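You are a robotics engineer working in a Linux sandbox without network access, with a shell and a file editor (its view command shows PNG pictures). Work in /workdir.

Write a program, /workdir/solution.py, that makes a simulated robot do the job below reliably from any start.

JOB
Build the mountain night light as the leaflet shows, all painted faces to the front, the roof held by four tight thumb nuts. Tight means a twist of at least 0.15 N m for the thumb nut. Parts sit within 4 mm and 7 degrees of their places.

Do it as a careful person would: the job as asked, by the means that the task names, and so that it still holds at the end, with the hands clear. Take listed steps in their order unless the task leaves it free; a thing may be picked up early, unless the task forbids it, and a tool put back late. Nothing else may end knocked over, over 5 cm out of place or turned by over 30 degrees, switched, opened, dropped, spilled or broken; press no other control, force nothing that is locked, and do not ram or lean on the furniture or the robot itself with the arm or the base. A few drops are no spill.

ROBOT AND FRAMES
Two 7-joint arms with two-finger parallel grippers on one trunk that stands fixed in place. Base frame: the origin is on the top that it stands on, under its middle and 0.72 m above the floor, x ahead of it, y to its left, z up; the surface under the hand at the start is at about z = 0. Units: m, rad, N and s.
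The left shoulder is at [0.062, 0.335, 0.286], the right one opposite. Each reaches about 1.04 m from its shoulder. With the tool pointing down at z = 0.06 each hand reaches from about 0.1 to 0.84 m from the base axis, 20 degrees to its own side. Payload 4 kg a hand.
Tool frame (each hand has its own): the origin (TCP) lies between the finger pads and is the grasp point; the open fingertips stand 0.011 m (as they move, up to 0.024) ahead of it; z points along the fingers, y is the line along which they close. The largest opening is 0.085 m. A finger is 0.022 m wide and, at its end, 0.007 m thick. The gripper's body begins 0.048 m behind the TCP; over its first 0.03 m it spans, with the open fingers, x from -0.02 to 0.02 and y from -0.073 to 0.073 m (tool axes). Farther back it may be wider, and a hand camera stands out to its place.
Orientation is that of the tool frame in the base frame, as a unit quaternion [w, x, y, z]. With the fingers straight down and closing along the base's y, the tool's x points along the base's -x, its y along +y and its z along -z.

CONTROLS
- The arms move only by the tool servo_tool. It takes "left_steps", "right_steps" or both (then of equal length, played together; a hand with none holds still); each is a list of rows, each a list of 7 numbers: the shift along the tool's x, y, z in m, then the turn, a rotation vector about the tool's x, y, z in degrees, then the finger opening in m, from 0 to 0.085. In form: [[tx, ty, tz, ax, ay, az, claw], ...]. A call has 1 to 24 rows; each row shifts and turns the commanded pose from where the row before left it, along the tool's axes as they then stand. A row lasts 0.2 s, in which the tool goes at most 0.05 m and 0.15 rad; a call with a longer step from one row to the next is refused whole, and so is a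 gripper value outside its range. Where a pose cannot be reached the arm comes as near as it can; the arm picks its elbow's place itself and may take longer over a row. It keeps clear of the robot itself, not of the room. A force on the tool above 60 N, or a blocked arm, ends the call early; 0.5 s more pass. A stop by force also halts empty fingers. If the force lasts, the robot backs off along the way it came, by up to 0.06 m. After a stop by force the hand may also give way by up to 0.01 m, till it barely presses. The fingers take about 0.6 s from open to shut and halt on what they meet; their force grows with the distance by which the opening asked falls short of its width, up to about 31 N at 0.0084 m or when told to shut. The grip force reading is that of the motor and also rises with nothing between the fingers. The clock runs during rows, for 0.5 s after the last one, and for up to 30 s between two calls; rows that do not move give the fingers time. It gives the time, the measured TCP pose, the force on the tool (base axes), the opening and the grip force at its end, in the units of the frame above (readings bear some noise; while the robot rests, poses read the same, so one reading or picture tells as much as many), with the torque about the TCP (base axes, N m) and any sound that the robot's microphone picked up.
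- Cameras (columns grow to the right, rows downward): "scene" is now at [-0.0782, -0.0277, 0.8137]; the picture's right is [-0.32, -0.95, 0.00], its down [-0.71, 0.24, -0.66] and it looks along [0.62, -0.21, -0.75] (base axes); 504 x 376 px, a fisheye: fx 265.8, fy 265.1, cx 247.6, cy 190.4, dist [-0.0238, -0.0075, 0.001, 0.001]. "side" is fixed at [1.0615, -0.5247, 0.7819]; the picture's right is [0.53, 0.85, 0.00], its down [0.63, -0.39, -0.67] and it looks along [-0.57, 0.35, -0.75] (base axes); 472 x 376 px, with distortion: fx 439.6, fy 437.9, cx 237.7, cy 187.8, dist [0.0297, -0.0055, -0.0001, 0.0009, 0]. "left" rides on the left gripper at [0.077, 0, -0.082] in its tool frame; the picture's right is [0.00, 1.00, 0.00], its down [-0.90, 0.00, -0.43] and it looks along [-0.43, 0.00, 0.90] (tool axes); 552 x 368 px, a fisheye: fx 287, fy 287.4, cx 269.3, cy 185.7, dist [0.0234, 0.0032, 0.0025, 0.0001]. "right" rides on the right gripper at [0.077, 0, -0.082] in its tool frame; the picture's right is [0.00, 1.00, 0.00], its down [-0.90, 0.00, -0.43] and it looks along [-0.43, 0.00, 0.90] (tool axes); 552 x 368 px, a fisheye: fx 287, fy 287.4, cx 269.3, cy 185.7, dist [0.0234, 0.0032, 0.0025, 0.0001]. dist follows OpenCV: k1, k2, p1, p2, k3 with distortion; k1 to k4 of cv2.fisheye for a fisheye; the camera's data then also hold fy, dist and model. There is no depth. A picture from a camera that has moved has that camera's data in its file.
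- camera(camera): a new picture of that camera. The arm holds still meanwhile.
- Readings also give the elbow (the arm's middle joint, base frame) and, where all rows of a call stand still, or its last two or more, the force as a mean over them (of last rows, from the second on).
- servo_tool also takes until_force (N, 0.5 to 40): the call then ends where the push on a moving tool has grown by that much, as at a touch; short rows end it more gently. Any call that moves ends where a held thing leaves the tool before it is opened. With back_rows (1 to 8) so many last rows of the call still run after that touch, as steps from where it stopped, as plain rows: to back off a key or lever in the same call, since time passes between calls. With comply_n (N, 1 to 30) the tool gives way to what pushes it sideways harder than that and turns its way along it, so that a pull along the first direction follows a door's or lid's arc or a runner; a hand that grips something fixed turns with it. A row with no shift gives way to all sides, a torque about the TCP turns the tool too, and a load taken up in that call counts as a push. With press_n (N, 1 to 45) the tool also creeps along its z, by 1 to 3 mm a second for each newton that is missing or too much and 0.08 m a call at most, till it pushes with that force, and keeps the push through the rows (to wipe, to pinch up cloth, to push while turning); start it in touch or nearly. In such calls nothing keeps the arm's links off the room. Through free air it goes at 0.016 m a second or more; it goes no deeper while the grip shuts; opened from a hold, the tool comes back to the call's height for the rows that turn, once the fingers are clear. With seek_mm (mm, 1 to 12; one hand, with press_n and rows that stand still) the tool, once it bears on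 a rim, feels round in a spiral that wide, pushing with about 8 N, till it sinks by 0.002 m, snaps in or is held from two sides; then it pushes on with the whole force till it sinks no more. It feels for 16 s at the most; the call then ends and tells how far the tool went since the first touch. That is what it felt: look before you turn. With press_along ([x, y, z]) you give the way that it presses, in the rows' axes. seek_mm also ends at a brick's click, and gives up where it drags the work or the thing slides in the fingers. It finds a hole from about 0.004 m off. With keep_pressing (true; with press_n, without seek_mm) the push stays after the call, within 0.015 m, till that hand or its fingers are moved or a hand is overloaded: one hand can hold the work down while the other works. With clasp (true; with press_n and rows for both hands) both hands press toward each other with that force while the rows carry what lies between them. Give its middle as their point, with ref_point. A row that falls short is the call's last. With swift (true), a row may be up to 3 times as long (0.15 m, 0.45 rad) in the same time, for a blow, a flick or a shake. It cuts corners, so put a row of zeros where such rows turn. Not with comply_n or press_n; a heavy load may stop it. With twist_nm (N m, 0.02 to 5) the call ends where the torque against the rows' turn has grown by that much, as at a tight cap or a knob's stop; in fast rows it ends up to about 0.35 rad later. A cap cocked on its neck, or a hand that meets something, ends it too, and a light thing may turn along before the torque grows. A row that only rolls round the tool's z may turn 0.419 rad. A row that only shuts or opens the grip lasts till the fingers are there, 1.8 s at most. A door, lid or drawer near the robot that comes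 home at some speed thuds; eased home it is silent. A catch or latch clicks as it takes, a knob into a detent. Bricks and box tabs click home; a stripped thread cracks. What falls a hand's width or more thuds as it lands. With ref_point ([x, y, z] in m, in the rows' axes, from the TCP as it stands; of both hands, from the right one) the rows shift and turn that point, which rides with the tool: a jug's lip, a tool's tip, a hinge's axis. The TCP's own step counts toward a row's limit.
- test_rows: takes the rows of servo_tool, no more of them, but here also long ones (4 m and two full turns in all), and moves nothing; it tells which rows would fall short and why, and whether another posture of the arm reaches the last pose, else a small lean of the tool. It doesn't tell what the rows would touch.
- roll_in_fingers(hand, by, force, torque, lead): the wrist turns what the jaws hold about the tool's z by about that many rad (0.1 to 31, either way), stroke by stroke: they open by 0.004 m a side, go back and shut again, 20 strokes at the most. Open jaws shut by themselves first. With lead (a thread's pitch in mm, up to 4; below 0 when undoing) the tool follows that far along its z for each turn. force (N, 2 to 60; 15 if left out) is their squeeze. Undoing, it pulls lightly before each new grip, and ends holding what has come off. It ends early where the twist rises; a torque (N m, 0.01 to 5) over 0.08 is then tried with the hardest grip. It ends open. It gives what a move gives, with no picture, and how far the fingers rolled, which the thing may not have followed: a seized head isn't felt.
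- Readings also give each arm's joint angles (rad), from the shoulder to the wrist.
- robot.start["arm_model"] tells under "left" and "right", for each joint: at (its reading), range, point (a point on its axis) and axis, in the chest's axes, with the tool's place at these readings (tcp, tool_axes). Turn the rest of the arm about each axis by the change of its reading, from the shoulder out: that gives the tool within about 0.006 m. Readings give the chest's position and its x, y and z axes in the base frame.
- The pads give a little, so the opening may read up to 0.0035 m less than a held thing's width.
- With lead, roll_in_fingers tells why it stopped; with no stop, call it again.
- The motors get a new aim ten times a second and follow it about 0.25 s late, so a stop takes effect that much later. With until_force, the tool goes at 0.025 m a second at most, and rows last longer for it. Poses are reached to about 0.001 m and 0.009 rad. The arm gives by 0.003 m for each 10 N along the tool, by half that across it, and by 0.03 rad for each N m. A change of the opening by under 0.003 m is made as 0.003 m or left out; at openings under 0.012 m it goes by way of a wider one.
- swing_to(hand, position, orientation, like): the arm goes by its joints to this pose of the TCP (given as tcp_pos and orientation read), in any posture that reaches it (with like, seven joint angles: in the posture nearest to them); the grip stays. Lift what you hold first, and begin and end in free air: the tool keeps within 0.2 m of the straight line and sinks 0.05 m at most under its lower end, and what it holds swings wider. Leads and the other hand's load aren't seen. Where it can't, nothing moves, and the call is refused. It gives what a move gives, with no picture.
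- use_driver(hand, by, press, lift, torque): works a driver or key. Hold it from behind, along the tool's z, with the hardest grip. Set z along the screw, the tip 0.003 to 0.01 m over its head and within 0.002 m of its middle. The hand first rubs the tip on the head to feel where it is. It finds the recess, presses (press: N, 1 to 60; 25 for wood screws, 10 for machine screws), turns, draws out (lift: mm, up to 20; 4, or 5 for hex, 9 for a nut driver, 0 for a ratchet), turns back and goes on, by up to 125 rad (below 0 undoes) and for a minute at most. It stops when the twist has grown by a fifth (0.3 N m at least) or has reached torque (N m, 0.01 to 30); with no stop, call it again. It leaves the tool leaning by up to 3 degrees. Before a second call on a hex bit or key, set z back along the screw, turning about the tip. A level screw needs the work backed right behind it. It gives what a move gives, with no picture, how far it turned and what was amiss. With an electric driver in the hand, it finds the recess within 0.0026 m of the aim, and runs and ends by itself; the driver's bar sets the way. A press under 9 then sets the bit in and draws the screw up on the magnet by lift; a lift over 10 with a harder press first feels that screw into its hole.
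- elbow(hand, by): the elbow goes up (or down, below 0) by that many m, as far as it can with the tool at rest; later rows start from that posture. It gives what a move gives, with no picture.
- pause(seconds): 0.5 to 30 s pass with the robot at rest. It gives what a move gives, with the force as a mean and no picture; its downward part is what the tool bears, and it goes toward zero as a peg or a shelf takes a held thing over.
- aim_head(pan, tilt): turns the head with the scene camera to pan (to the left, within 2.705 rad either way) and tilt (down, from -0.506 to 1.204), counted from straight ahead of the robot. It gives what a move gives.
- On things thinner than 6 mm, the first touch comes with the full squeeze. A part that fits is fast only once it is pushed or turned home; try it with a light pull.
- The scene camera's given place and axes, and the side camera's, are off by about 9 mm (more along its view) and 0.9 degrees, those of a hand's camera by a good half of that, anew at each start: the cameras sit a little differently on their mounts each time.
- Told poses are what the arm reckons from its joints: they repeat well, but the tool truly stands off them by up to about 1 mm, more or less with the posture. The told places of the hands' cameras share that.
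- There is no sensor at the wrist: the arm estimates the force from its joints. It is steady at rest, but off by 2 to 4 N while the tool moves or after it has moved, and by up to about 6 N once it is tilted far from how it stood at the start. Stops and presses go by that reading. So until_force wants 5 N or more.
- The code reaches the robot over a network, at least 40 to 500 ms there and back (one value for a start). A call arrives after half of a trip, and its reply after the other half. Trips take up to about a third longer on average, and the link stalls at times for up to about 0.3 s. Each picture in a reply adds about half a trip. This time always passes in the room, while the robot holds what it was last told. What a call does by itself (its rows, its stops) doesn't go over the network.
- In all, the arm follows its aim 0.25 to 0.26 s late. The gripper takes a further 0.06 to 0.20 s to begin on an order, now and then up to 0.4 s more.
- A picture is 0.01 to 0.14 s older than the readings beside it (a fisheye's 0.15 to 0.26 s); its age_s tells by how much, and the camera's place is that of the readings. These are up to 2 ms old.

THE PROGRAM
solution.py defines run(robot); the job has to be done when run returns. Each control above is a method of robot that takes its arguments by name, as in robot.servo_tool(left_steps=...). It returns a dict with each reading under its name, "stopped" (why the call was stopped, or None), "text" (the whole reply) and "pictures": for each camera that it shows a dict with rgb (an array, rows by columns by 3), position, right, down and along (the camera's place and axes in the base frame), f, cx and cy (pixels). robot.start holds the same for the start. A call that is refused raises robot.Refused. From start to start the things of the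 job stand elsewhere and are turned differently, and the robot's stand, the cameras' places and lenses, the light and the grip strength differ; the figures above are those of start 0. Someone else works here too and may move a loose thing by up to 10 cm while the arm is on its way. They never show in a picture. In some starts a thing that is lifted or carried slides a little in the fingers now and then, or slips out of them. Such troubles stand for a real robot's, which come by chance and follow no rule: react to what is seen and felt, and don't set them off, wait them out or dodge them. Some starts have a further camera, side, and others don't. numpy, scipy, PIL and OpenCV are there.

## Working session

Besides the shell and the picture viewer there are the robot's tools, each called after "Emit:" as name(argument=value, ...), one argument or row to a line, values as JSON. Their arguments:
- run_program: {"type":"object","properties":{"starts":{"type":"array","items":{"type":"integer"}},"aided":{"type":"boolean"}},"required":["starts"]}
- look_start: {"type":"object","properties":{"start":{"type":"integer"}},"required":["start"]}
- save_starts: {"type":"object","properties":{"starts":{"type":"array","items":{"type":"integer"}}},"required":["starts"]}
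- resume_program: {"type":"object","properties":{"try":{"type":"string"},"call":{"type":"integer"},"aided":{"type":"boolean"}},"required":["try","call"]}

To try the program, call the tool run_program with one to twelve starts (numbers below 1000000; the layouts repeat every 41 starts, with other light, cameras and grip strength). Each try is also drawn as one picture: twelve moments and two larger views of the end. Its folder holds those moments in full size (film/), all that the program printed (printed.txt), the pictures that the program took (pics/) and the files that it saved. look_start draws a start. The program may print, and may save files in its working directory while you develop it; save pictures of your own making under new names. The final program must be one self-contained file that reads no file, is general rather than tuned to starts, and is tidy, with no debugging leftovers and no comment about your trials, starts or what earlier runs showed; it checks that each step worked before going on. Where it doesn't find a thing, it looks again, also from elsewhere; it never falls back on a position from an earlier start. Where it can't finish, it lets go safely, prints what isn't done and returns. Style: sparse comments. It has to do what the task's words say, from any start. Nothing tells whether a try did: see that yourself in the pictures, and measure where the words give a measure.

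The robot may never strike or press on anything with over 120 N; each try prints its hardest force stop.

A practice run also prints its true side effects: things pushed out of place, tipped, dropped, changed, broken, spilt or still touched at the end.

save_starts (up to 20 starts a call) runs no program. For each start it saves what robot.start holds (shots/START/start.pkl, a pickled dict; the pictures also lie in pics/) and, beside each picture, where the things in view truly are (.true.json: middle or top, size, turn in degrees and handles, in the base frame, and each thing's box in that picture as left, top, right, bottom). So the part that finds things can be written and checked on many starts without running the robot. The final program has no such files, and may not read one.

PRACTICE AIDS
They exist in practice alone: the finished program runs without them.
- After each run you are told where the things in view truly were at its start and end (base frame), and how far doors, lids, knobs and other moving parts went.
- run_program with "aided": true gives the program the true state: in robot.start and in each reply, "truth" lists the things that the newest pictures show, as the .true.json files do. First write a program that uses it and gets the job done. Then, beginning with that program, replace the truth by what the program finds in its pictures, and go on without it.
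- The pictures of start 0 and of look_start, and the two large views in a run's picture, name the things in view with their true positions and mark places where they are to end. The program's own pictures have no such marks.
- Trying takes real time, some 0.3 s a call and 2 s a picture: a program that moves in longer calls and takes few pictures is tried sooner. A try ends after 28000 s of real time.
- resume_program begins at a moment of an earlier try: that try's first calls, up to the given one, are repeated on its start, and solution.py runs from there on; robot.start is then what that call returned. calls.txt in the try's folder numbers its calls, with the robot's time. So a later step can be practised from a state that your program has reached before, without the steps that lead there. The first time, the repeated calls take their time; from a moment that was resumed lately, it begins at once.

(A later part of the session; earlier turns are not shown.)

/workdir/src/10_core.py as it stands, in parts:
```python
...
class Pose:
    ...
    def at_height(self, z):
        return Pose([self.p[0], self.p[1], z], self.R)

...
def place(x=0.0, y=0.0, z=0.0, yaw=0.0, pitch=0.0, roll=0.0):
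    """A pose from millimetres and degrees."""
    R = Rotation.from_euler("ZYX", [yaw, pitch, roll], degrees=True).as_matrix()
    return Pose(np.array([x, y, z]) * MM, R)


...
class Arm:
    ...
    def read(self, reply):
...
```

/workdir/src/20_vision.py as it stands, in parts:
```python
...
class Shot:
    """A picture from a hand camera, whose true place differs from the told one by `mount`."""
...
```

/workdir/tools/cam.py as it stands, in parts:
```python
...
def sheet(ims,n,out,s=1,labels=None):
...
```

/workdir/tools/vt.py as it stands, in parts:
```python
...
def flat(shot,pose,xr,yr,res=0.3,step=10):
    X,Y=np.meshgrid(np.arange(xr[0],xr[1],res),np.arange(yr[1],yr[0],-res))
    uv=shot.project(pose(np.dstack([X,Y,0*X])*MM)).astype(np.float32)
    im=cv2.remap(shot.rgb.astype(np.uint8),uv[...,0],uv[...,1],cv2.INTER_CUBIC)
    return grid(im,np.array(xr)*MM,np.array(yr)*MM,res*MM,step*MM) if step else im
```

View /workdir/view/a.png

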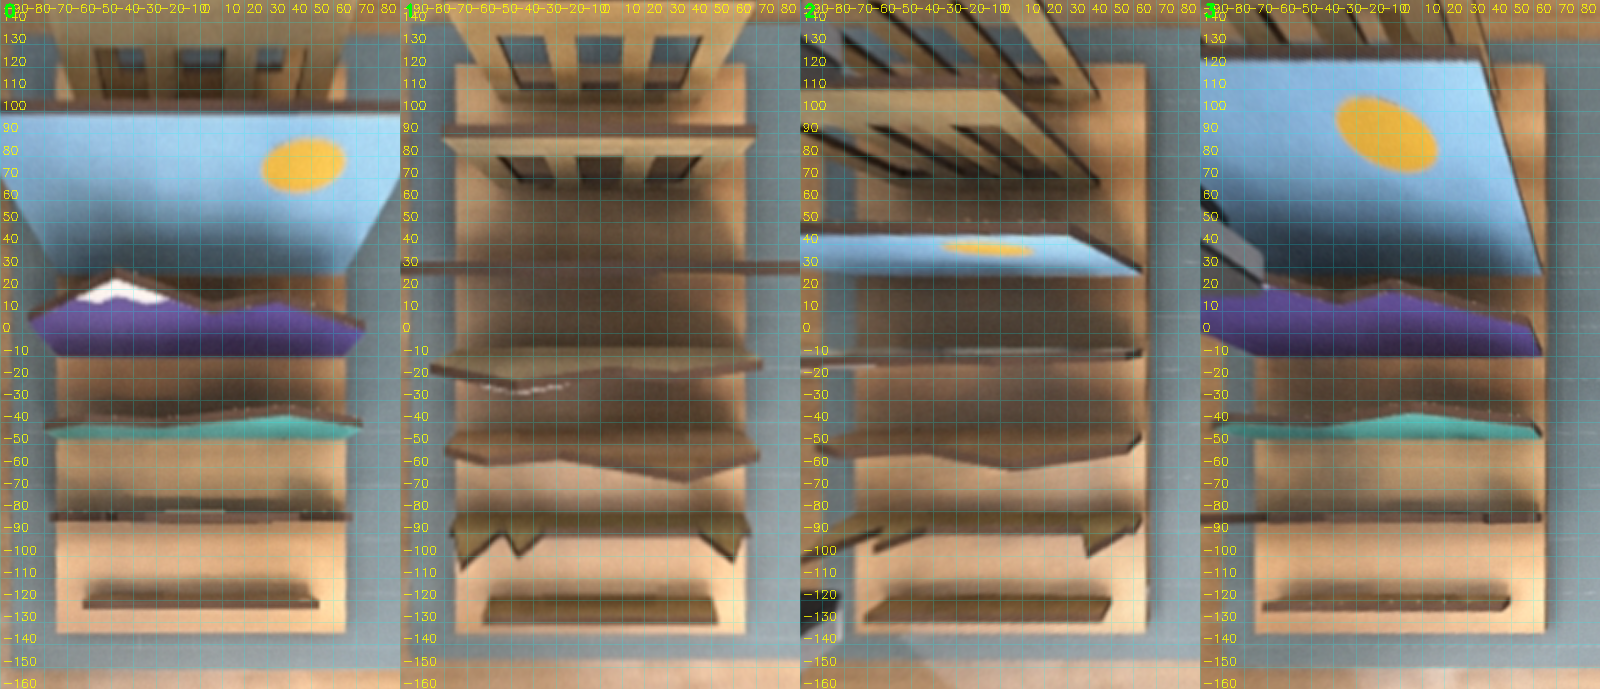

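```bash
cd /workdir && ls -la . src tools runs && cat src/10_core.py
```

```text
.:
total 56
drwxr-xr-x  9 agent agent 4096 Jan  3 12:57 .
drwxr-xr-x 22 root  root  4096 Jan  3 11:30 ..
-rw-r--r--  1 agent agent  679 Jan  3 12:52 ba0.pkl
-rw-r--r--  1 agent agent  437 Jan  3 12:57 cal5.pkl
drwxr-xr-x  2 agent agent 4096 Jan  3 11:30 pics
drwxr-xr-x  5 agent agent 4096 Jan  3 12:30 runs
drwxr-xr-x 40 agent agent 4096 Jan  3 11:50 shots
-rw-r--r--  1 agent agent 4271 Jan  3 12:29 solution.py
drwxr-xr-x  2 agent agent 4096 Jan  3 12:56 src
drwxr-xr-x  3 agent agent 4096 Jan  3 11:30 start0
drwxr-xr-x  2 agent agent 4096 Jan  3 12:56 tools
drwxr-xr-x  2 agent agent 4096 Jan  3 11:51 view

runs:
total 20
drwxr-xr-x 5 agent agent 4096 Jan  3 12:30 .
drwxr-xr-x 9 agent agent 4096 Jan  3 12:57 ..
drwxr-xr-x 4 agent agent 4096 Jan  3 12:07 003_start0
drwxr-xr-x 4 agent agent 4096 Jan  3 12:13 004_start0
drwxr-xr-x 4 agent agent 4096 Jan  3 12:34 005_start0

src:
total 36
drwxr-xr-x 2 agent agent  4096 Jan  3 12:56 .
drwxr-xr-x 9 agent agent  4096 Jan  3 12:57 ..
-rw-r--r-- 1 agent agent  4884 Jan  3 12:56 10_core.py
-rw-r--r-- 1 agent agent 12258 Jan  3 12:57 20_vision.py
-rw-r--r-- 1 agent agent   857 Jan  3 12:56 30_kit.py
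-rw-r--r-- 1 agent agent  2348 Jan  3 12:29 explore_lib.py

tools:
total 32
drwxr-xr-x 2 agent agent 4096 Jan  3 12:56 .
drwxr-xr-x 9 agent agent 4096 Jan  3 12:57 ..
-rw-r--r-- 1 agent agent 4342 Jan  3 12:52 ba0.py
-rw-r--r-- 1 agent agent 2597 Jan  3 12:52 cam.py
-rw-r--r-- 1 agent agent  719 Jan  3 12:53 lay.py
-rw-r--r-- 1 agent agent  254 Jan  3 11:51 up.py
-rw-r--r-- 1 agent agent 1406 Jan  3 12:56 vt.py
"""Builds the mountain night light in the leaflet's order."""
import cv2
import numpy as np
from scipy.ndimage import map_coordinates, maximum_filter
from scipy.optimize import least_squares
from scipy.spatial.transform import Rotation

MM = 0.001


class Trouble(Exception):
    """A step did not work."""


class Pose:
    def __init__(self, p=(0, 0, 0), R=None):
        self.p = np.array(p, float)
        self.R = np.eye(3) if R is None else np.array(R, float)

    def __mul__(self, other):
        return Pose(self.p + self.R @ other.p, self.R @ other.R)

    def __call__(self, points):
        return np.asarray(points, float) @ self.R.T + self.p

    def inv(self):
        return Pose(-self.R.T @ self.p, self.R.T)

    def raised(self, dz):
        return Pose(self.p + [0, 0, dz], self.R)

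    def at_height(self, z):
        return Pose([self.p[0], self.p[1], z], self.R)

    @property
    def yaw(self):
        return float(np.degrees(np.arctan2(self.R[1, 0], self.R[0, 0])))


def rotvec(R):
    return Rotation.from_matrix(R).as_rotvec()


def place(x=0.0, y=0.0, z=0.0, yaw=0.0, pitch=0.0, roll=0.0):
    """A pose from millimetres and degrees."""
    R = Rotation.from_euler("ZYX", [yaw, pitch, roll], degrees=True).as_matrix()
    return Pose(np.array([x, y, z]) * MM, R)


def nudge(v):
    """A small motion: three shifts in millimetres and a rotation vector in degrees."""
    return Pose(np.array(v[:3]) * MM, Rotation.from_rotvec(v[3:], degrees=True).as_matrix())


def apart(a, b):
    """The distance in millimetres and the angle in degrees between two poses."""
    return np.linalg.norm(a.p - b.p) / MM, np.degrees(np.linalg.norm(rotvec(a.R.T @ b.R)))


def wrap(angle, period=360.0):
    return (angle + period / 2) % period - period / 2


DOWN = place(roll=180)
TIP = 24.3
LENS = Pose([0.077, 0, -0.082], np.array([[0, 1, 0], [-0.9026, 0, -0.4304], [-0.4304, 0, 0.9026]]).T)


class Arm:
    """One arm. Rows are relative to the commanded pose, so that pose is tracked as `aim`."""

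    def __init__(self, robot, side):
        self.robot, self.side = robot, side
        self.read(robot.start)
        self.claw = 0.085
        self.mount = Pose()
        self.resync()

    def read(self, reply):
        get = lambda name: reply[f"{self.side}_{name}"]
        w, x, y, z = get("orientation")
        self.pose = Pose(get("tcp_pos"), Rotation.from_quat([x, y, z, w]).as_matrix())
        self.force = np.array(get("wrist_force"))
        self.joints = np.array(get("joint angles"))
        self.width = get("gripper_width") / MM
        self.reply = reply
        return reply

    def resync(self):
        self.aim, self.samples = self.pose, 0

    def settle(self):
        """Waits for rest and refines the estimate of the commanded pose."""
        self.read(self.robot.pause(seconds=0.5))
        self.samples = 1 if apart(self.aim, self.pose)[0] > 2.0 else min(self.samples + 1, 5)
        turn = Rotation.from_rotvec(rotvec(self.pose.R @ self.aim.R.T) / self.samples).as_matrix()
        self.aim = Pose(self.aim.p + (self.pose.p - self.aim.p) / self.samples, turn @ self.aim.R)

    def rows_to(self, goal, step=40.0, turn=8.0):
        start = self.aim
        spin = rotvec(start.R.T @ goal.R)
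        distance, angle = apart(start, goal)
        n = max(1, int(np.ceil(max(distance / step, angle / turn) - 1e-6)))
        rows = []
        for i in range(n):
            R = start.R @ Rotation.from_rotvec(spin * i / n).as_matrix()
            rows.append([*(R.T @ (goal.p - start.p) / n), *np.degrees(spin / n), self.claw])
        self.aim = goal
        return rows

    def send(self, rows, **options):
        """Plays rows and tells why they were stopped, if they were."""
        for i in range(0, len(rows), 24):
            steps = [[float(v) for v in row] for row in rows[i:i + 24]]
            stopped = self.read(self.robot.servo_tool(**{f"{self.side}_steps": steps}, **options))["stopped"]
            if stopped:
                self.resync()
                return stopped
        if "press_n" in options or "comply_n" in options:
            self.resync()
        return None

    def move(self, *goals, step=40.0, turn=8.0, **options):
        return self.send([row for goal in goals for row in self.rows_to(goal, step, turn)], **options)

    def still(self, count=1):
        return [[0, 0, 0, 0, 0, 0, self.claw]] * count

    def jaws(self, opening):
        self.claw = opening * MM
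        return self.send(self.still(3))

    def roll(self, degrees):
        n = int(np.ceil(abs(degrees) / 22))
        self.aim = self.aim * place(yaw=degrees)
        return self.send([[0, 0, 0, 0, 0, degrees / n, self.claw]] * n)

    def look(self):
        self.settle()
        shot = Shot(self.robot.camera(camera=self.side)["pictures"][self.side], self.mount, self.width)
        self.pose = shot.tool
        return shot
```

```bash
cd /workdir && cat src/20_vision.py src/30_kit.py tools/vt.py
```

```text
WARM = (1.0, 0.0, -0.6)
LIGHT = (0.5, 0.4, 0.1)
BLUE = (0.0, 0.2, 0.8)


def unit(v):
    return v / np.maximum(np.linalg.norm(v, axis=-1, keepdims=True), 1e-12)


class Box:
    """Something that hides what lies behind it; its corners are in millimetres."""

    def __init__(self, pose, low, high):
        self.pose, self.low, self.high = pose, np.array(low) * MM, np.array(high) * MM

    def hides(self, eye, points):
        back = self.pose.inv()
        start = back(eye)
        way = back(points) - start
        way[abs(way) < 1e-12] = 1e-12
        a, b = (self.low - start) / way, (self.high - start) / way
        enter, leave = np.minimum(a, b).max(1), np.maximum(a, b).min(1)
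        return (enter < leave) & (enter < 1) & (leave > 0)


class Shot:
    """A picture from a hand camera, whose true place differs from the told one by `mount`."""

    def __init__(self, picture, mount, opening):
        axes = Rotation.from_matrix(np.array([picture["right"], picture["down"], picture["along"]]).T)
        self.told = Pose(picture["position"], axes.as_matrix())
        self.eye = self.told * mount
        self.tool = self.told * Pose(LENS.p, Rotation.from_matrix(LENS.R).as_matrix()).inv()
        self.rgb = np.asarray(picture["rgb"], np.float32)
        self.focal = np.array([picture["f"], picture.get("fy", picture["f"])])
        self.centre = np.array([picture["cx"], picture["cy"]])
        self.dist = np.array(picture.get("dist", np.zeros(4)), float)
        self.opening = opening
        self.channels = {}
        self.blockers = self.fingers()

    def fingers(self):
        half = self.opening / 2
        tip = 11.0 + 57.15 * (np.sqrt(1 - ((half - 5.7) / 57.15) ** 2) - 0.762)
        boxes = [Box(self.tool, (-22, -76, -80), (22, 76, -40))]
        for side in (self.tool, self.tool * place(yaw=180)):
            boxes += [Box(side, (-12.5, half - 1, tip - 40), (12.5, half + 15, tip + 1.5)),
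                      Box(side, (-21, half - 1, -60), (21, half + 34, tip - 36)),
                      Box(side, (-15, half + 20, -60), (15, 76, tip - 46))]
        return boxes

    def channel(self, mix):
        if mix not in self.channels:
            self.channels[mix] = self.rgb @ np.array(mix, np.float32)
        return self.channels[mix]

    def project(self, points, eye=None):
        eye = eye or self.eye
        q = (points - eye.p) @ eye.R
        r = np.hypot(q[..., 0], q[..., 1])
        theta = np.arctan2(r, q[..., 2])
        t, k = theta * theta, self.dist
        scale = theta * (1 + t * (k[0] + t * (k[1] + t * (k[2] + t * k[3])))) / np.maximum(r, 1e-12)
        return q[..., :2] * scale[..., None] * self.focal + self.centre

    def sees(self, points, blockers=()):
        uv = self.project(points)
        height, width = self.rgb.shape[:2]
        ok = (uv > 4).all(1) & (uv < [width - 5, height - 5]).all(1)
        for box in [*self.blockers, *blockers]:
            ok &= ~box.hides(self.eye.p, points)
        return ok

    def sample(self, mix, uv):
        return map_coordinates(self.channel(mix), [uv[..., 1], uv[..., 0]], order=1, mode="nearest")

    def colours(self, points):
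        uv = self.project(points)
        return np.stack([self.sample(tuple(row), uv) for row in np.eye(3)], -1)


class Edges:
    """Points on a thing's edges, with the direction along each edge and the one in which `mix` grows."""

    def __init__(self, mix, points, along, up, reach):
        self.mix, self.points, self.along, self.up, self.reach = mix, points, along, up, reach


def rectangle(mix, x, y, z, length, width, dark=False, spacing=2.0, margin=1.3):
    points, along, up = [], [], []
    for normal, depth, span in (((1, 0), length, width), ((-1, 0), length, width),
                                ((0, 1), width, length), ((0, -1), width, length)):
        n = np.array([*normal, 0.0])
        t = np.array([-n[1], n[0], 0.0])
        count = max(2, int((span - 2 * margin) / spacing))
        for s in np.linspace(margin - span / 2, span / 2 - margin, count):
            points.append(np.array([x, y, z]) + n * depth / 2 + t * s)
            along.append(t)
            up.append(n if dark else -n)
    return Edges(mix, np.array(points) * MM, np.array(along), np.array(up), min(length, width))


def circle(mix, x, y, z, diameter, dark=False, count=24):
    a = np.arange(count) * 2 * np.pi / count
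    n = np.c_[np.cos(a), np.sin(a), 0 * a]
    points = np.array([x, y, z]) + n * diameter / 2
    return Edges(mix, points * MM, np.c_[-n[:, 1], n[:, 0], 0 * a], n if dark else -n, diameter)


class Match:
    """Where the edges of a model were found in one shot."""

    def __init__(self, shot, model, pose, reach, blockers=(), contrast=9.0):
        self.shot = shot
        parts = []
        for index, edges in enumerate(model):
            world = pose(edges.points)
            seen = shot.sees(world, blockers)
            if not seen.any():
                continue
            world = world[seen]
            uv = shot.project(world)
            along = unit(shot.project(world + edges.along[seen] @ pose.R.T * 1e-4) - uv)
            up = shot.project(world + edges.up[seen] @ pose.R.T * 1e-4) - uv
            normal = np.c_[along[:, 1], -along[:, 0]]
            normal *= np.sign((normal * up).sum(1))[:, None]
            steps = np.arange(-reach - 1.25, reach + 1.3, 0.25)
            line = uv[:, None] + normal[:, None] * steps[None, :, None]
            profile = sum(shot.sample(edges.mix, line + d * along[:, None]) for d in (-0.7, 0.0, 0.7)) / 3
            rise, offsets = profile[:, 6:] - profile[:, :-6], steps[3:-3]
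            peak = (rise * np.exp(-0.5 * (offsets / (1.2 * reach)) ** 2)).argmax(1).clip(2, len(offsets) - 3)
            row = np.arange(len(peak))
            for _ in range(2):
                peak = (peak + np.sign(rise[row, peak + 1] - rise[row, peak - 1]).astype(int)
                        * (np.maximum(rise[row, peak + 1], rise[row, peak - 1]) > rise[row, peak])
                        ).clip(2, len(offsets) - 3)
            a, b, c = rise[row, peak - 2], rise[row, peak], rise[row, peak + 2]
            offset = offsets[peak] + 0.5 * np.clip(0.5 * (a - c) / np.minimum(a - 2 * b + c, -1e-6), -1, 1)
            found = (b > contrast) & (abs(offset) < reach - 0.1)
            parts.append((edges.points[seen], uv + normal * offset[:, None], normal, found, np.full(len(uv), index)))
        if not parts:
            parts = [(np.zeros((0, 3)), np.zeros((0, 2)), np.zeros((0, 2)), np.zeros(0, bool), np.zeros(0, int))]
        points, uv, normal, found, group = (np.concatenate(column) for column in zip(*parts))
        self.expected = np.bincount(group, minlength=len(model))
        self.points, self.uv, self.normal, self.group = points[found], uv[found], normal[found], group[found]

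    def errors(self, pose, eye=None):
        return ((self.shot.project(pose(self.points), eye) - self.uv) * self.normal).sum(1)


class Fit:
    """The pose that lays a model on its edges. `freedom` is the doubt about each of nudge()'s six numbers."""

    def __init__(self, shots, model, guess, freedom, blockers=(), reaches=(4, 2.5, 1.8)):
        free = np.flatnonzero(freedom)
        doubt = np.array(freedom, float)[free]
        x = np.zeros(len(free) + len(model))

        def pose_of(x):
            v = np.zeros(6)
            v[free] = x[:len(free)]
            return guess * nudge(v)

        def errors(x):
            pose = pose_of(x)
            return np.concatenate([m.errors(pose) - x[len(free):][m.group] for m in matches])

        for reach in reaches:
            matches = [Match(shot, model, pose_of(x), reach, blockers) for shot in shots]
            for _ in range(3):
                e = errors(x)
                weight = 1 / (1 + (e / (0.25 * reach)) ** 2) / 0.4 ** 2
                slope = np.array([(errors(x + d) - e) / 0.01 for d in np.eye(len(x))[:len(free)] * 0.01]).T
                groups = np.concatenate([m.group for m in matches])
                J = np.c_[slope.reshape(len(e), len(free)), -np.eye(len(model))[groups]]
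                prior = np.r_[doubt, np.full(len(model), 0.15)] ** -2.0
                normal = J.T @ (J * weight[:, None]) + np.diag(prior)
                x = x - np.linalg.solve(normal, J.T @ (weight * e) + prior * x)
        self.pose, self.matches = pose_of(x), matches
        self.spread = np.zeros(6)
        self.spread[free] = np.sqrt(np.diag(np.linalg.inv(normal)))[:len(free)]
        self.good = np.bincount(groups[abs(errors(x)) < 0.8], minlength=len(model))
        self.expected = sum(m.expected for m in matches)
        self.share = self.good.sum() / max(self.expected.sum(), 1)


def candidates(shots, model, around, radius, yaws, count=3, blockers=(), cell=1.5):
    """The best upright poses of a model within `radius` mm of `around`, by the slopes of its level edges."""
    size = max(np.linalg.norm(edges.points[:, :2], axis=1).max() for edges in model) / MM
    border = int(size / cell) + 3
    half = int(radius / cell) + border
    ticks = np.arange(-half, half + 1) * cell * MM
    x, y = np.meshgrid(ticks, ticks)
    layers = {}
    for edges in model:
        layers.setdefault((edges.mix, round(edges.points[0, 2], 4)), []).append(edges)
    slopes = {}
    for mix, z in layers:
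        points = around(np.c_[x.ravel(), y.ravel(), np.full(x.size, z)])
        total, seen = np.zeros((2, *x.shape), np.float32), np.zeros(x.shape, np.float32)
        for shot in shots:
            visible = shot.sees(points, blockers).reshape(x.shape)
            flat = cv2.GaussianBlur(shot.sample(mix, shot.project(points)).reshape(x.shape), (0, 0), 0.7)
            slope = np.array([cv2.Sobel(flat, cv2.CV_32F, 1, 0), cv2.Sobel(flat, cv2.CV_32F, 0, 1)]) / 8
            total += slope / (np.hypot(*slope) + 5.0) * visible
            seen += visible
        slopes[mix, z] = total / np.maximum(seen, max(1.0, len(shots) / 2))
    scores = []
    for yaw in yaws:
        R = place(yaw=yaw).R
        score = 0
        for key, group in layers.items():
            spot = np.rint(np.concatenate([e.points for e in group]) @ R.T / (cell * MM)).astype(int) + border
            up = np.concatenate([e.up for e in group]) @ R.T
            for axis in (0, 1):
                kernel = np.zeros((2 * border + 1,) * 2, np.float32)
                np.add.at(kernel, (spot[:, 1], spot[:, 0]), up[:, axis])
                score = score + cv2.matchTemplate(slopes[key][axis], kernel, cv2.TM_CCORR)
        scores.append(score / sum(len(edges.points) for edges in model))
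    best, which = np.max(scores, 0), np.argmax(scores, 0)
    peaks = np.argwhere(best == maximum_filter(best, size=int(8 / cell) * 2 + 1))
    peaks = sorted(peaks, key=lambda ij: -best[ij[0], ij[1]])[:count]
    middle = half - border
    return [(best[i, j], around * place((j - middle) * cell, (i - middle) * cell, 0, yaws[which[i, j]]))
            for i, j in peaks]


def calibrate(shots, model, guesses, height):
    """Finds the camera's place on its mount and the model's pose from shots taken with the wrist turned."""
    start = place(*guesses[0].p[:2] / MM, height, guesses[0].yaw)
    doubt = np.r_[6, 6, 6, 0.6, 0.6, 0.6, 50, 50, 0.5, 10, 0.5, np.tile([0.3] * 3 + [0.05] * 3, len(shots))]

    def unpack(x):
        mount = nudge(x[:6])
        eyes = [shot.told * mount * nudge(v) for shot, v in zip(shots, x[11:].reshape(-1, 6))]
        return mount, start * place(*x[6:10]), eyes

    def residuals(x):
        _, pose, eyes = unpack(x)
        return np.concatenate([(m.errors(pose, eye) - x[10]) / 0.4 for m, eye in zip(matches, eyes)] + [x / doubt])

    matches = [Match(shot, model, guess, 2.0) for shot, guess in zip(shots, guesses)]
    x = least_squares(residuals, np.zeros(len(doubt)), x_scale=doubt, max_nfev=6).x
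    for _ in range(2):
        _, pose, eyes = unpack(x)
        for shot, eye in zip(shots, eyes):
            shot.eye = eye
        matches = [Match(shot, model, pose, 1.8) for shot in shots]
        x = least_squares(residuals, x, x_scale=doubt, loss="soft_l1", max_nfev=8).x
    mount, pose, _ = unpack(x)
    for shot in shots:
        shot.eye = shot.told * mount
    return mount, pose, float(np.median(abs(residuals(x)))) * 0.4


# The kit, in millimetres. Each thing's frame has x along its length, y to the back and z up.
MAT_TOP, RACK_TOP, BASE_TOP = 8.0, 20.0, 34.0
TAB, SHEET = 11.5, 4.0
ROD_TOP = 116.0
RODS = [(-78, 58), (78, 58), (-78, -58), (78, -58)]
SLOTS = {"title plate": (0, -60, 50, 3.6), "pine": (-42, -39, 11, 3.6), "tent": (0, -39, 16, 3.6),
         "cabin": (40, -39, 20, 3.6), "forest": (0, -18, 62, 3.6), "hill": (0, 2, 74, 3.6),
         "mountain": (0, 22, 86, 3.6), "light bar": (0, 40.5, 90.5, 15.4), "sky": (0, 59, 98, 3.6),
         "left screen": (-78, 0, 3.6, 56), "right screen": (78, 0, 3.6, 56)}


def base_model(filled=(), rim=True):
    slots = [rectangle(LIGHT, x, y, 0, a, b, dark=True) for name, (x, y, a, b) in SLOTS.items() if name not in filled]
    return slots + ([rectangle(WARM, 0, 0, 0, 180, 140, spacing=3.0, margin=4.0)] if rim else [])
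import sys,pickle,time,glob; sys.path.insert(0,'tools')
import cam
from cam import sheet,save,grid
import numpy as np
np.set_printoptions(suppress=True,precision=2,linewidth=170)
for f in sorted(glob.glob('src/[1-6]*.py')): exec(compile(open(f).read(),f,'exec'))
def show(p): return np.r_[p.p*1000,Rotation.from_matrix(p.R).as_euler('ZYX',degrees=True)].round(2)
def draw(shot,model=None,pose=None,fit=None,s=2,blockers=(),box=None):
    im=cv2.resize(shot.rgb.astype(np.uint8),None,fx=s,fy=s,interpolation=cv2.INTER_CUBIC)
    def dot(uv,c):
        for u in uv:
            u=(u+.5)*s-.5
            if abs(u).max()<1e4: cv2.circle(im,(int(round(u[0]*16)),int(round(u[1]*16))),10,c,-1,cv2.LINE_AA,4)
    if model is not None:
        for e in model:
            w=pose(e.points); ok=shot.sees(w,blockers); dot(shot.project(w[ok]),(0,255,0)); dot(shot.project(w[~ok]),(0,0,255))
    if fit is not None:
        for m in fit.matches:
            if m.shot is shot: dot(m.uv,(255,0,0))
    if box: im=im[box[1]*s:box[3]*s,box[0]*s:box[2]*s]
    return im
def flat(shot,pose,xr,yr,res=0.3,step=10):
    X,Y=np.meshgrid(np.arange(xr[0],xr[1],res),np.arange(yr[1],yr[0],-res))
    uv=shot.project(pose(np.dstack([X,Y,0*X])*MM)).astype(np.float32)
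    im=cv2.remap(shot.rgb.astype(np.uint8),uv[...,0],uv[...,1],cv2.INTER_CUBIC)
    return grid(im,np.array(xr)*MM,np.array(yr)*MM,res*MM,step*MM) if step else im
```

View /workdir/start0/pics/000_scene.png

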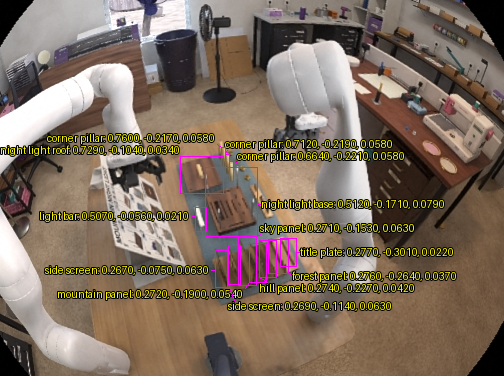

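```bash
cd /workdir && cat tools/cam.py | head -60; cat solution.py; python3 - <<'E'
exec(open('tools/vt.py').read())
S=pickle.load(open('runs/005_start0/shots.pkl','rb'))
for i,(t,p,r) in enumerate(S): print(i,t)
sheet([S[i][1]['rgb'] for i in (0,12,16,17,18,19,22,24,26)],3,'view/a.png')
E
```

```text
import numpy as np, cv2, json, pickle
def camR(c): return np.array([c['right'],c['down'],c['along']],float).T
def project(c,P):
    P=np.atleast_2d(P); q=(P-np.array(c['position']))@camR(c)
    d=c['dist']
    if c['model']=='fisheye':
        r=np.hypot(q[:,0],q[:,1]); th=np.arctan2(r,q[:,2]); t2=th*th
        td=th*(1+t2*(d[0]+t2*(d[1]+t2*(d[2]+t2*d[3])))); s=td/np.maximum(r,1e-12)
        x,y=q[:,0]*s,q[:,1]*s
    else:
        x,y=q[:,0]/q[:,2],q[:,1]/q[:,2]; r2=x*x+y*y; k=1+r2*(d[0]+r2*(d[1]+r2*d[4]))
        x,y=x*k+2*d[2]*x*y+d[3]*(r2+2*x*x),y*k+d[2]*(r2+2*y*y)+2*d[3]*x*y
    return np.c_[c['f']*x+c['cx'],c['fy']*y+c['cy']]
def ray(c,uv):
    uv=np.atleast_2d(np.array(uv,float)); K=np.array([[c['f'],0,c['cx']],[0,c['fy'],c['cy']],[0,0,1]])
    if c['model']=='fisheye': n=cv2.fisheye.undistortPoints(uv[None],K,np.array(c['dist'],float))[0]
    else: n=cv2.undistortPoints(uv[:,None],K,np.array(c['dist'],float))[:,0]
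    v=np.c_[n,np.ones(len(n))]@camR(c).T
    return v/np.linalg.norm(v,axis=1)[:,None]
def onz(c,uv,z):
    v=ray(c,uv); p=np.array(c['position']); return p+v*((z-p[2])/v[:,2])[:,None]
def rz(a): return np.array([[np.cos(a),-np.sin(a),0],[np.sin(a),np.cos(a),0],[0,0,1.]])
def ortho(c,o,ex,ey,xr,yr,res):
    xs=np.arange(xr[0],xr[1],res); ys=np.arange(yr[1],yr[0],-res); X,Y=np.meshgrid(xs,ys)
    uv=project(c,np.array(o)+X.reshape(-1,1)*ex+Y.reshape(-1,1)*ey).astype(np.float32)
    return cv2.remap(c['rgb'],uv[:,0].reshape(X.shape),uv[:,1].reshape(X.shape),cv2.INTER_CUBIC)
def grid(im,xr,yr,res,step=0.01):
    im=im.copy(); o=im.copy()
    for x in np.arange(np.ceil(xr[0]/step-1e-6)*step,xr[1],step):
        u=int(round((x-xr[0])/res)); cv2.line(o,(u,0),(u,im.shape[0]),(0,255,255),1); cv2.putText(im,'%d'%round(x*1000),(u+2,12),0,0.4,(255,255,0),1)
    for y in np.arange(np.ceil(yr[0]/step-1e-6)*step,yr[1],step):
        v=int(round((yr[1]-y)/res)); cv2.line(o,(0,v),(im.shape[1],v),(0,255,255),1); cv2.putText(im,'%d'%round(y*1000),(2,v-2),0,0.4,(255,255,0),1)
    return cv2.addWeighted(im,0.8,o,0.2,0)
def save(n,im): cv2.imwrite(n,im[...,::-1])
def sheet(ims,n,out,s=1,labels=None):
    h=max(i.shape[0] for i in ims); w=max(i.shape[1] for i in ims); rows=(len(ims)+n-1)//n
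    W=np.zeros((rows*h,n*w,3),np.uint8)
    for k,i in enumerate(ims):
        i=np.ascontiguousarray(i).copy(); cv2.putText(i,str(labels[k] if labels else k),(4,16),0,0.55,(0,255,0),2)
        W[(k//n)*h:(k//n)*h+i.shape[0],(k%n)*w:(k%n)*w+i.shape[1]]=i
    if s!=1: W=cv2.resize(W,None,fx=s,fy=s,interpolation=cv2.INTER_CUBIC if s>1 else cv2.INTER_AREA)
    save(out,W)
import numpy as np, pickle, time, os
from scipy.spatial.transform import Rotation as Rot
def quat_mat(q): return Rot.from_quat([q[1],q[2],q[3],q[0]]).as_matrix()
def rz(a): return Rot.from_euler('z',a,degrees=True).as_matrix()
def rx(a): return Rot.from_euler('x',a,degrees=True).as_matrix()
def ry(a): return Rot.from_euler('y',a,degrees=True).as_matrix()
DOWN=np.diag([1.,-1,-1])
CAM=np.array([0.077,0,-0.082])
class Hand:
    def __init__(s,robot,name):
        s.robot,s.name=robot,name; s.take(robot.start); s.claw=0.085; s.sync()
    def sync(s): s.cp,s.cR=s.p.copy(),s.R.copy(); s.n=0
    def take(s,r):
        s.r=r; n=s.name
        s.p=np.array(r[n+'_tcp_pos']); s.R=quat_mat(r[n+'_orientation']); s.q=np.array(r[n+'_joint angles'])
        s.F=np.array(r[n+'_wrist_force']); s.w=r[n+'_gripper_width']
    def settle(s):
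        s.take(s.robot.pause(seconds=0.5)); s.n+=1; g=1/min(s.n,5)
        e=s.p-s.cp; s.cp=s.cp+g*e; er=Rot.from_matrix(s.R@s.cR.T).as_rotvec(); s.cR=Rot.from_rotvec(g*er).as_matrix()@s.cR
        print('  settle',(e*1000).round(2),np.degrees(er).round(2),s.F,s.w)
    def rows(s,p,R,claw,step=0.04,turn=0.14):
        p0,R0=s.cp,s.cR
        rv=Rot.from_matrix(R0.T@R).as_rotvec()
        n=max(1,int(np.ceil(max(np.linalg.norm(p-p0)/step,np.linalg.norm(rv)/turn))))
        out=[]
        for i in range(n):
            Ri=R0@Rot.from_rotvec(rv*i/n).as_matrix()
            out.append([*map(float,Ri.T@(p-p0)/n),*map(float,np.degrees(rv/n)),float(claw)])
        s.cp,s.cR=p,R
        return out
    def send(s,rows,**k):
        for i in range(0,len(rows),24):
            r=s.robot.servo_tool(**{s.name+'_steps':rows[i:i+24]},**k); s.take(r)
            if r['stopped']: print('STOPPED',r['stopped']); s.sync(); break
        return r
    def go(s,p,R=None,claw=None,step=0.04,**k):
        if claw is not None: s.claw=claw
        R=s.cR if R is None else R; p=np.array(p,float)
        r=s.send(s.rows(p,R,s.claw,step),**k)
        print(s.name,'go',p.round(4),'err',((s.p-p)*1000).round(2),'ang',np.degrees(Rot.from_matrix(s.R@R.T).as_rotvec()).round(2),'q',s.q,'F',s.F,'w',s.w,'t',r['t'])
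        if np.linalg.norm(s.p-p)>0.005: s.sync()
        return r
    def roll(s,a):
        n=int(np.ceil(abs(a)/0.4)); s.cR=s.cR@rz(np.degrees(a))
        return s.send([[0,0,0,0,0,float(np.degrees(a/n)),s.claw]]*n)
def run(robot):
    t0=time.time()
    RK=rz(2.4); oK=np.array([0.512,-0.171,0])
    W=lambda *p:oK+RK@np.array(p,float)
    H=Hand(robot,'right'); L=Hand(robot,'left')
    shots=[]
    def snap(tag,cam='right'):
        H.settle(); q=dict(H.r); q.pop('truth',None)
        r=robot.camera(camera=cam); shots.append((tag,r['pictures'][cam],q)); return r
    L.go([0.35,0.40,0.42])
    H.go(W(0,-0.15,0.30))
    H.roll(np.sign(H.q[6])*np.pi); print(H.q)
    def view(tag,target,yaw,pitch,dist,via=None):
        R=rz(yaw)@ry(pitch)@DOWN
        al=R@np.array([-0.4304,0,0.9026]); p=np.array(target)-al*dist-R@CAM
        if via: 
            H.go([*H.cp[:2],via]); H.go(W(p[0],p[1],via),RK@R)
        H.go(W(*p),RK@R); snap(tag)
    B=(0,0,0.034)
    for yaw,pitch,dist in [(0,0,0.33),(0,0,0.255),(0,-25,0.25),(45,-20,0.25),(90,-10,0.25),(90,0,0.33),(135,-20,0.25),(45,0,0.26),(-45,-20,0.25),(-90,-10,0.25),(-90,0,0.33),(-90,20,0.30)]:
        view('base',B,yaw,pitch,dist)
    view('rack',(-0.24,-0.09,0.03),-90,15,0.19,0.22)
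    view('rack',(-0.24,-0.03,0.06),-90,15,0.2)
    view('rack',(-0.24,0.03,0.08),-90,15,0.2)
    view('rack',(-0.24,-0.02,0.04),-90,-10,0.24)
    view('figs',(0,-0.127,0.03),-90,20,0.2,0.22)
    view('nuts',(0.2,-0.1,0.02),-90,20,0.22,0.22)
    view('nuts',(0.2,-0.12,0.02),-90,-20,0.17,0.22)
    view('roof',(0.22,0.057,0.025),-90,-20,0.2,0.22)
    view('roof',(0.22,0.057,0.025),0,-20,0.2,0.22)
    view('roof',(0.2,0.057,0.025),60,10,0.2,0.22)
    view('nuts',(0.2,-0.1,0.02),0,-20,0.22,0.22)
    view('figs',(0,-0.127,0.03),0,-20,0.2,0.22)
    view('bar',(0,0.115,0.03),0,-20,0.2,0.22)
    view('bar',(0,0.1,0.03),90,0,0.22,0.22)
    view('rack',(-0.24,0.09,0.06),90,15,0.22,0.24)
    view('rack',(-0.24,0.0,0.03),90,-20,0.26)
    view('rack',(-0.24,0.0,0.03),0,0,0.26)
    view('rack',(-0.24,-0.08,0.03),0,0,0.22)
    pickle.dump(shots,open('shots.pkl','wb'))
    print('real',time.time()-t0)
0 base
1 base
2 base
3 base
4 base
5 base
6 base
7 base
8 base
9 base
10 base
11 base
12 rack
13 rack
14 rack
15 rack
16 figs
17 nuts
18 nuts
19 roof
20 roof
21 roof
22 nuts
23 figs
24 bar
25 bar
26 rack
27 rack
28 rack
29 rack
```

View /workdir/view/a.png

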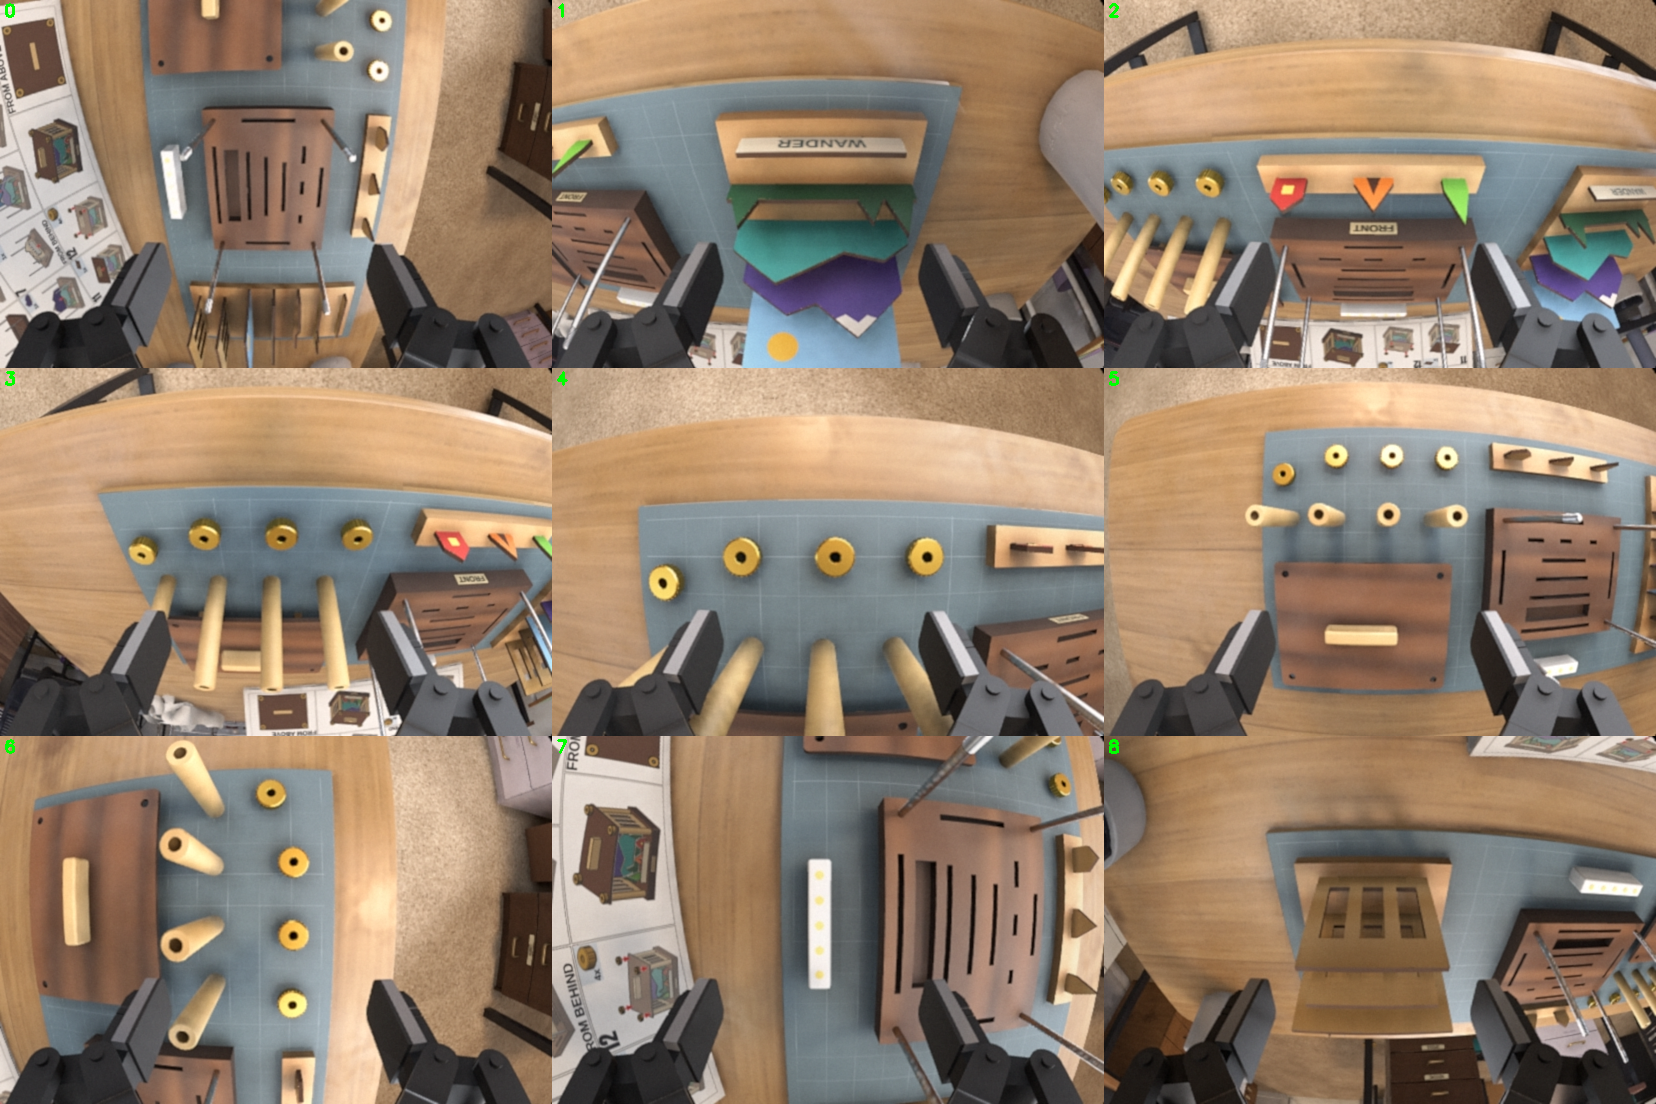

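```bash
cd /workdir && cat > /tmp/ld.py <<'E'
exec(open('tools/vt.py').read())
S=pickle.load(open('runs/005_start0/shots.pkl','rb'))
mp,mR,bp,bR=pickle.load(open('cal5.pkl','rb'))
mount=Pose(mp,mR); base=Pose(bp,bR); K=base.at_height(0)
sh=[Shot(p,mount,85) for t,p,r in S]
E
python3 - <<'E'
exec(open('/tmp/ld.py').read())
ims=[flat(sh[i],K*place(-240,0,20),(-85,85),(-150,150),res=0.4) for i in (15,27,28,29)]
sheet(ims,4,'view/a.png',labels=[15,27,28,29])
sheet([S[i][1]['rgb'] for i in (15,27,28,29)],2,'view/b.png',labels=[15,27,28,29],s=1.5)
E
```

```text
(no output)
```

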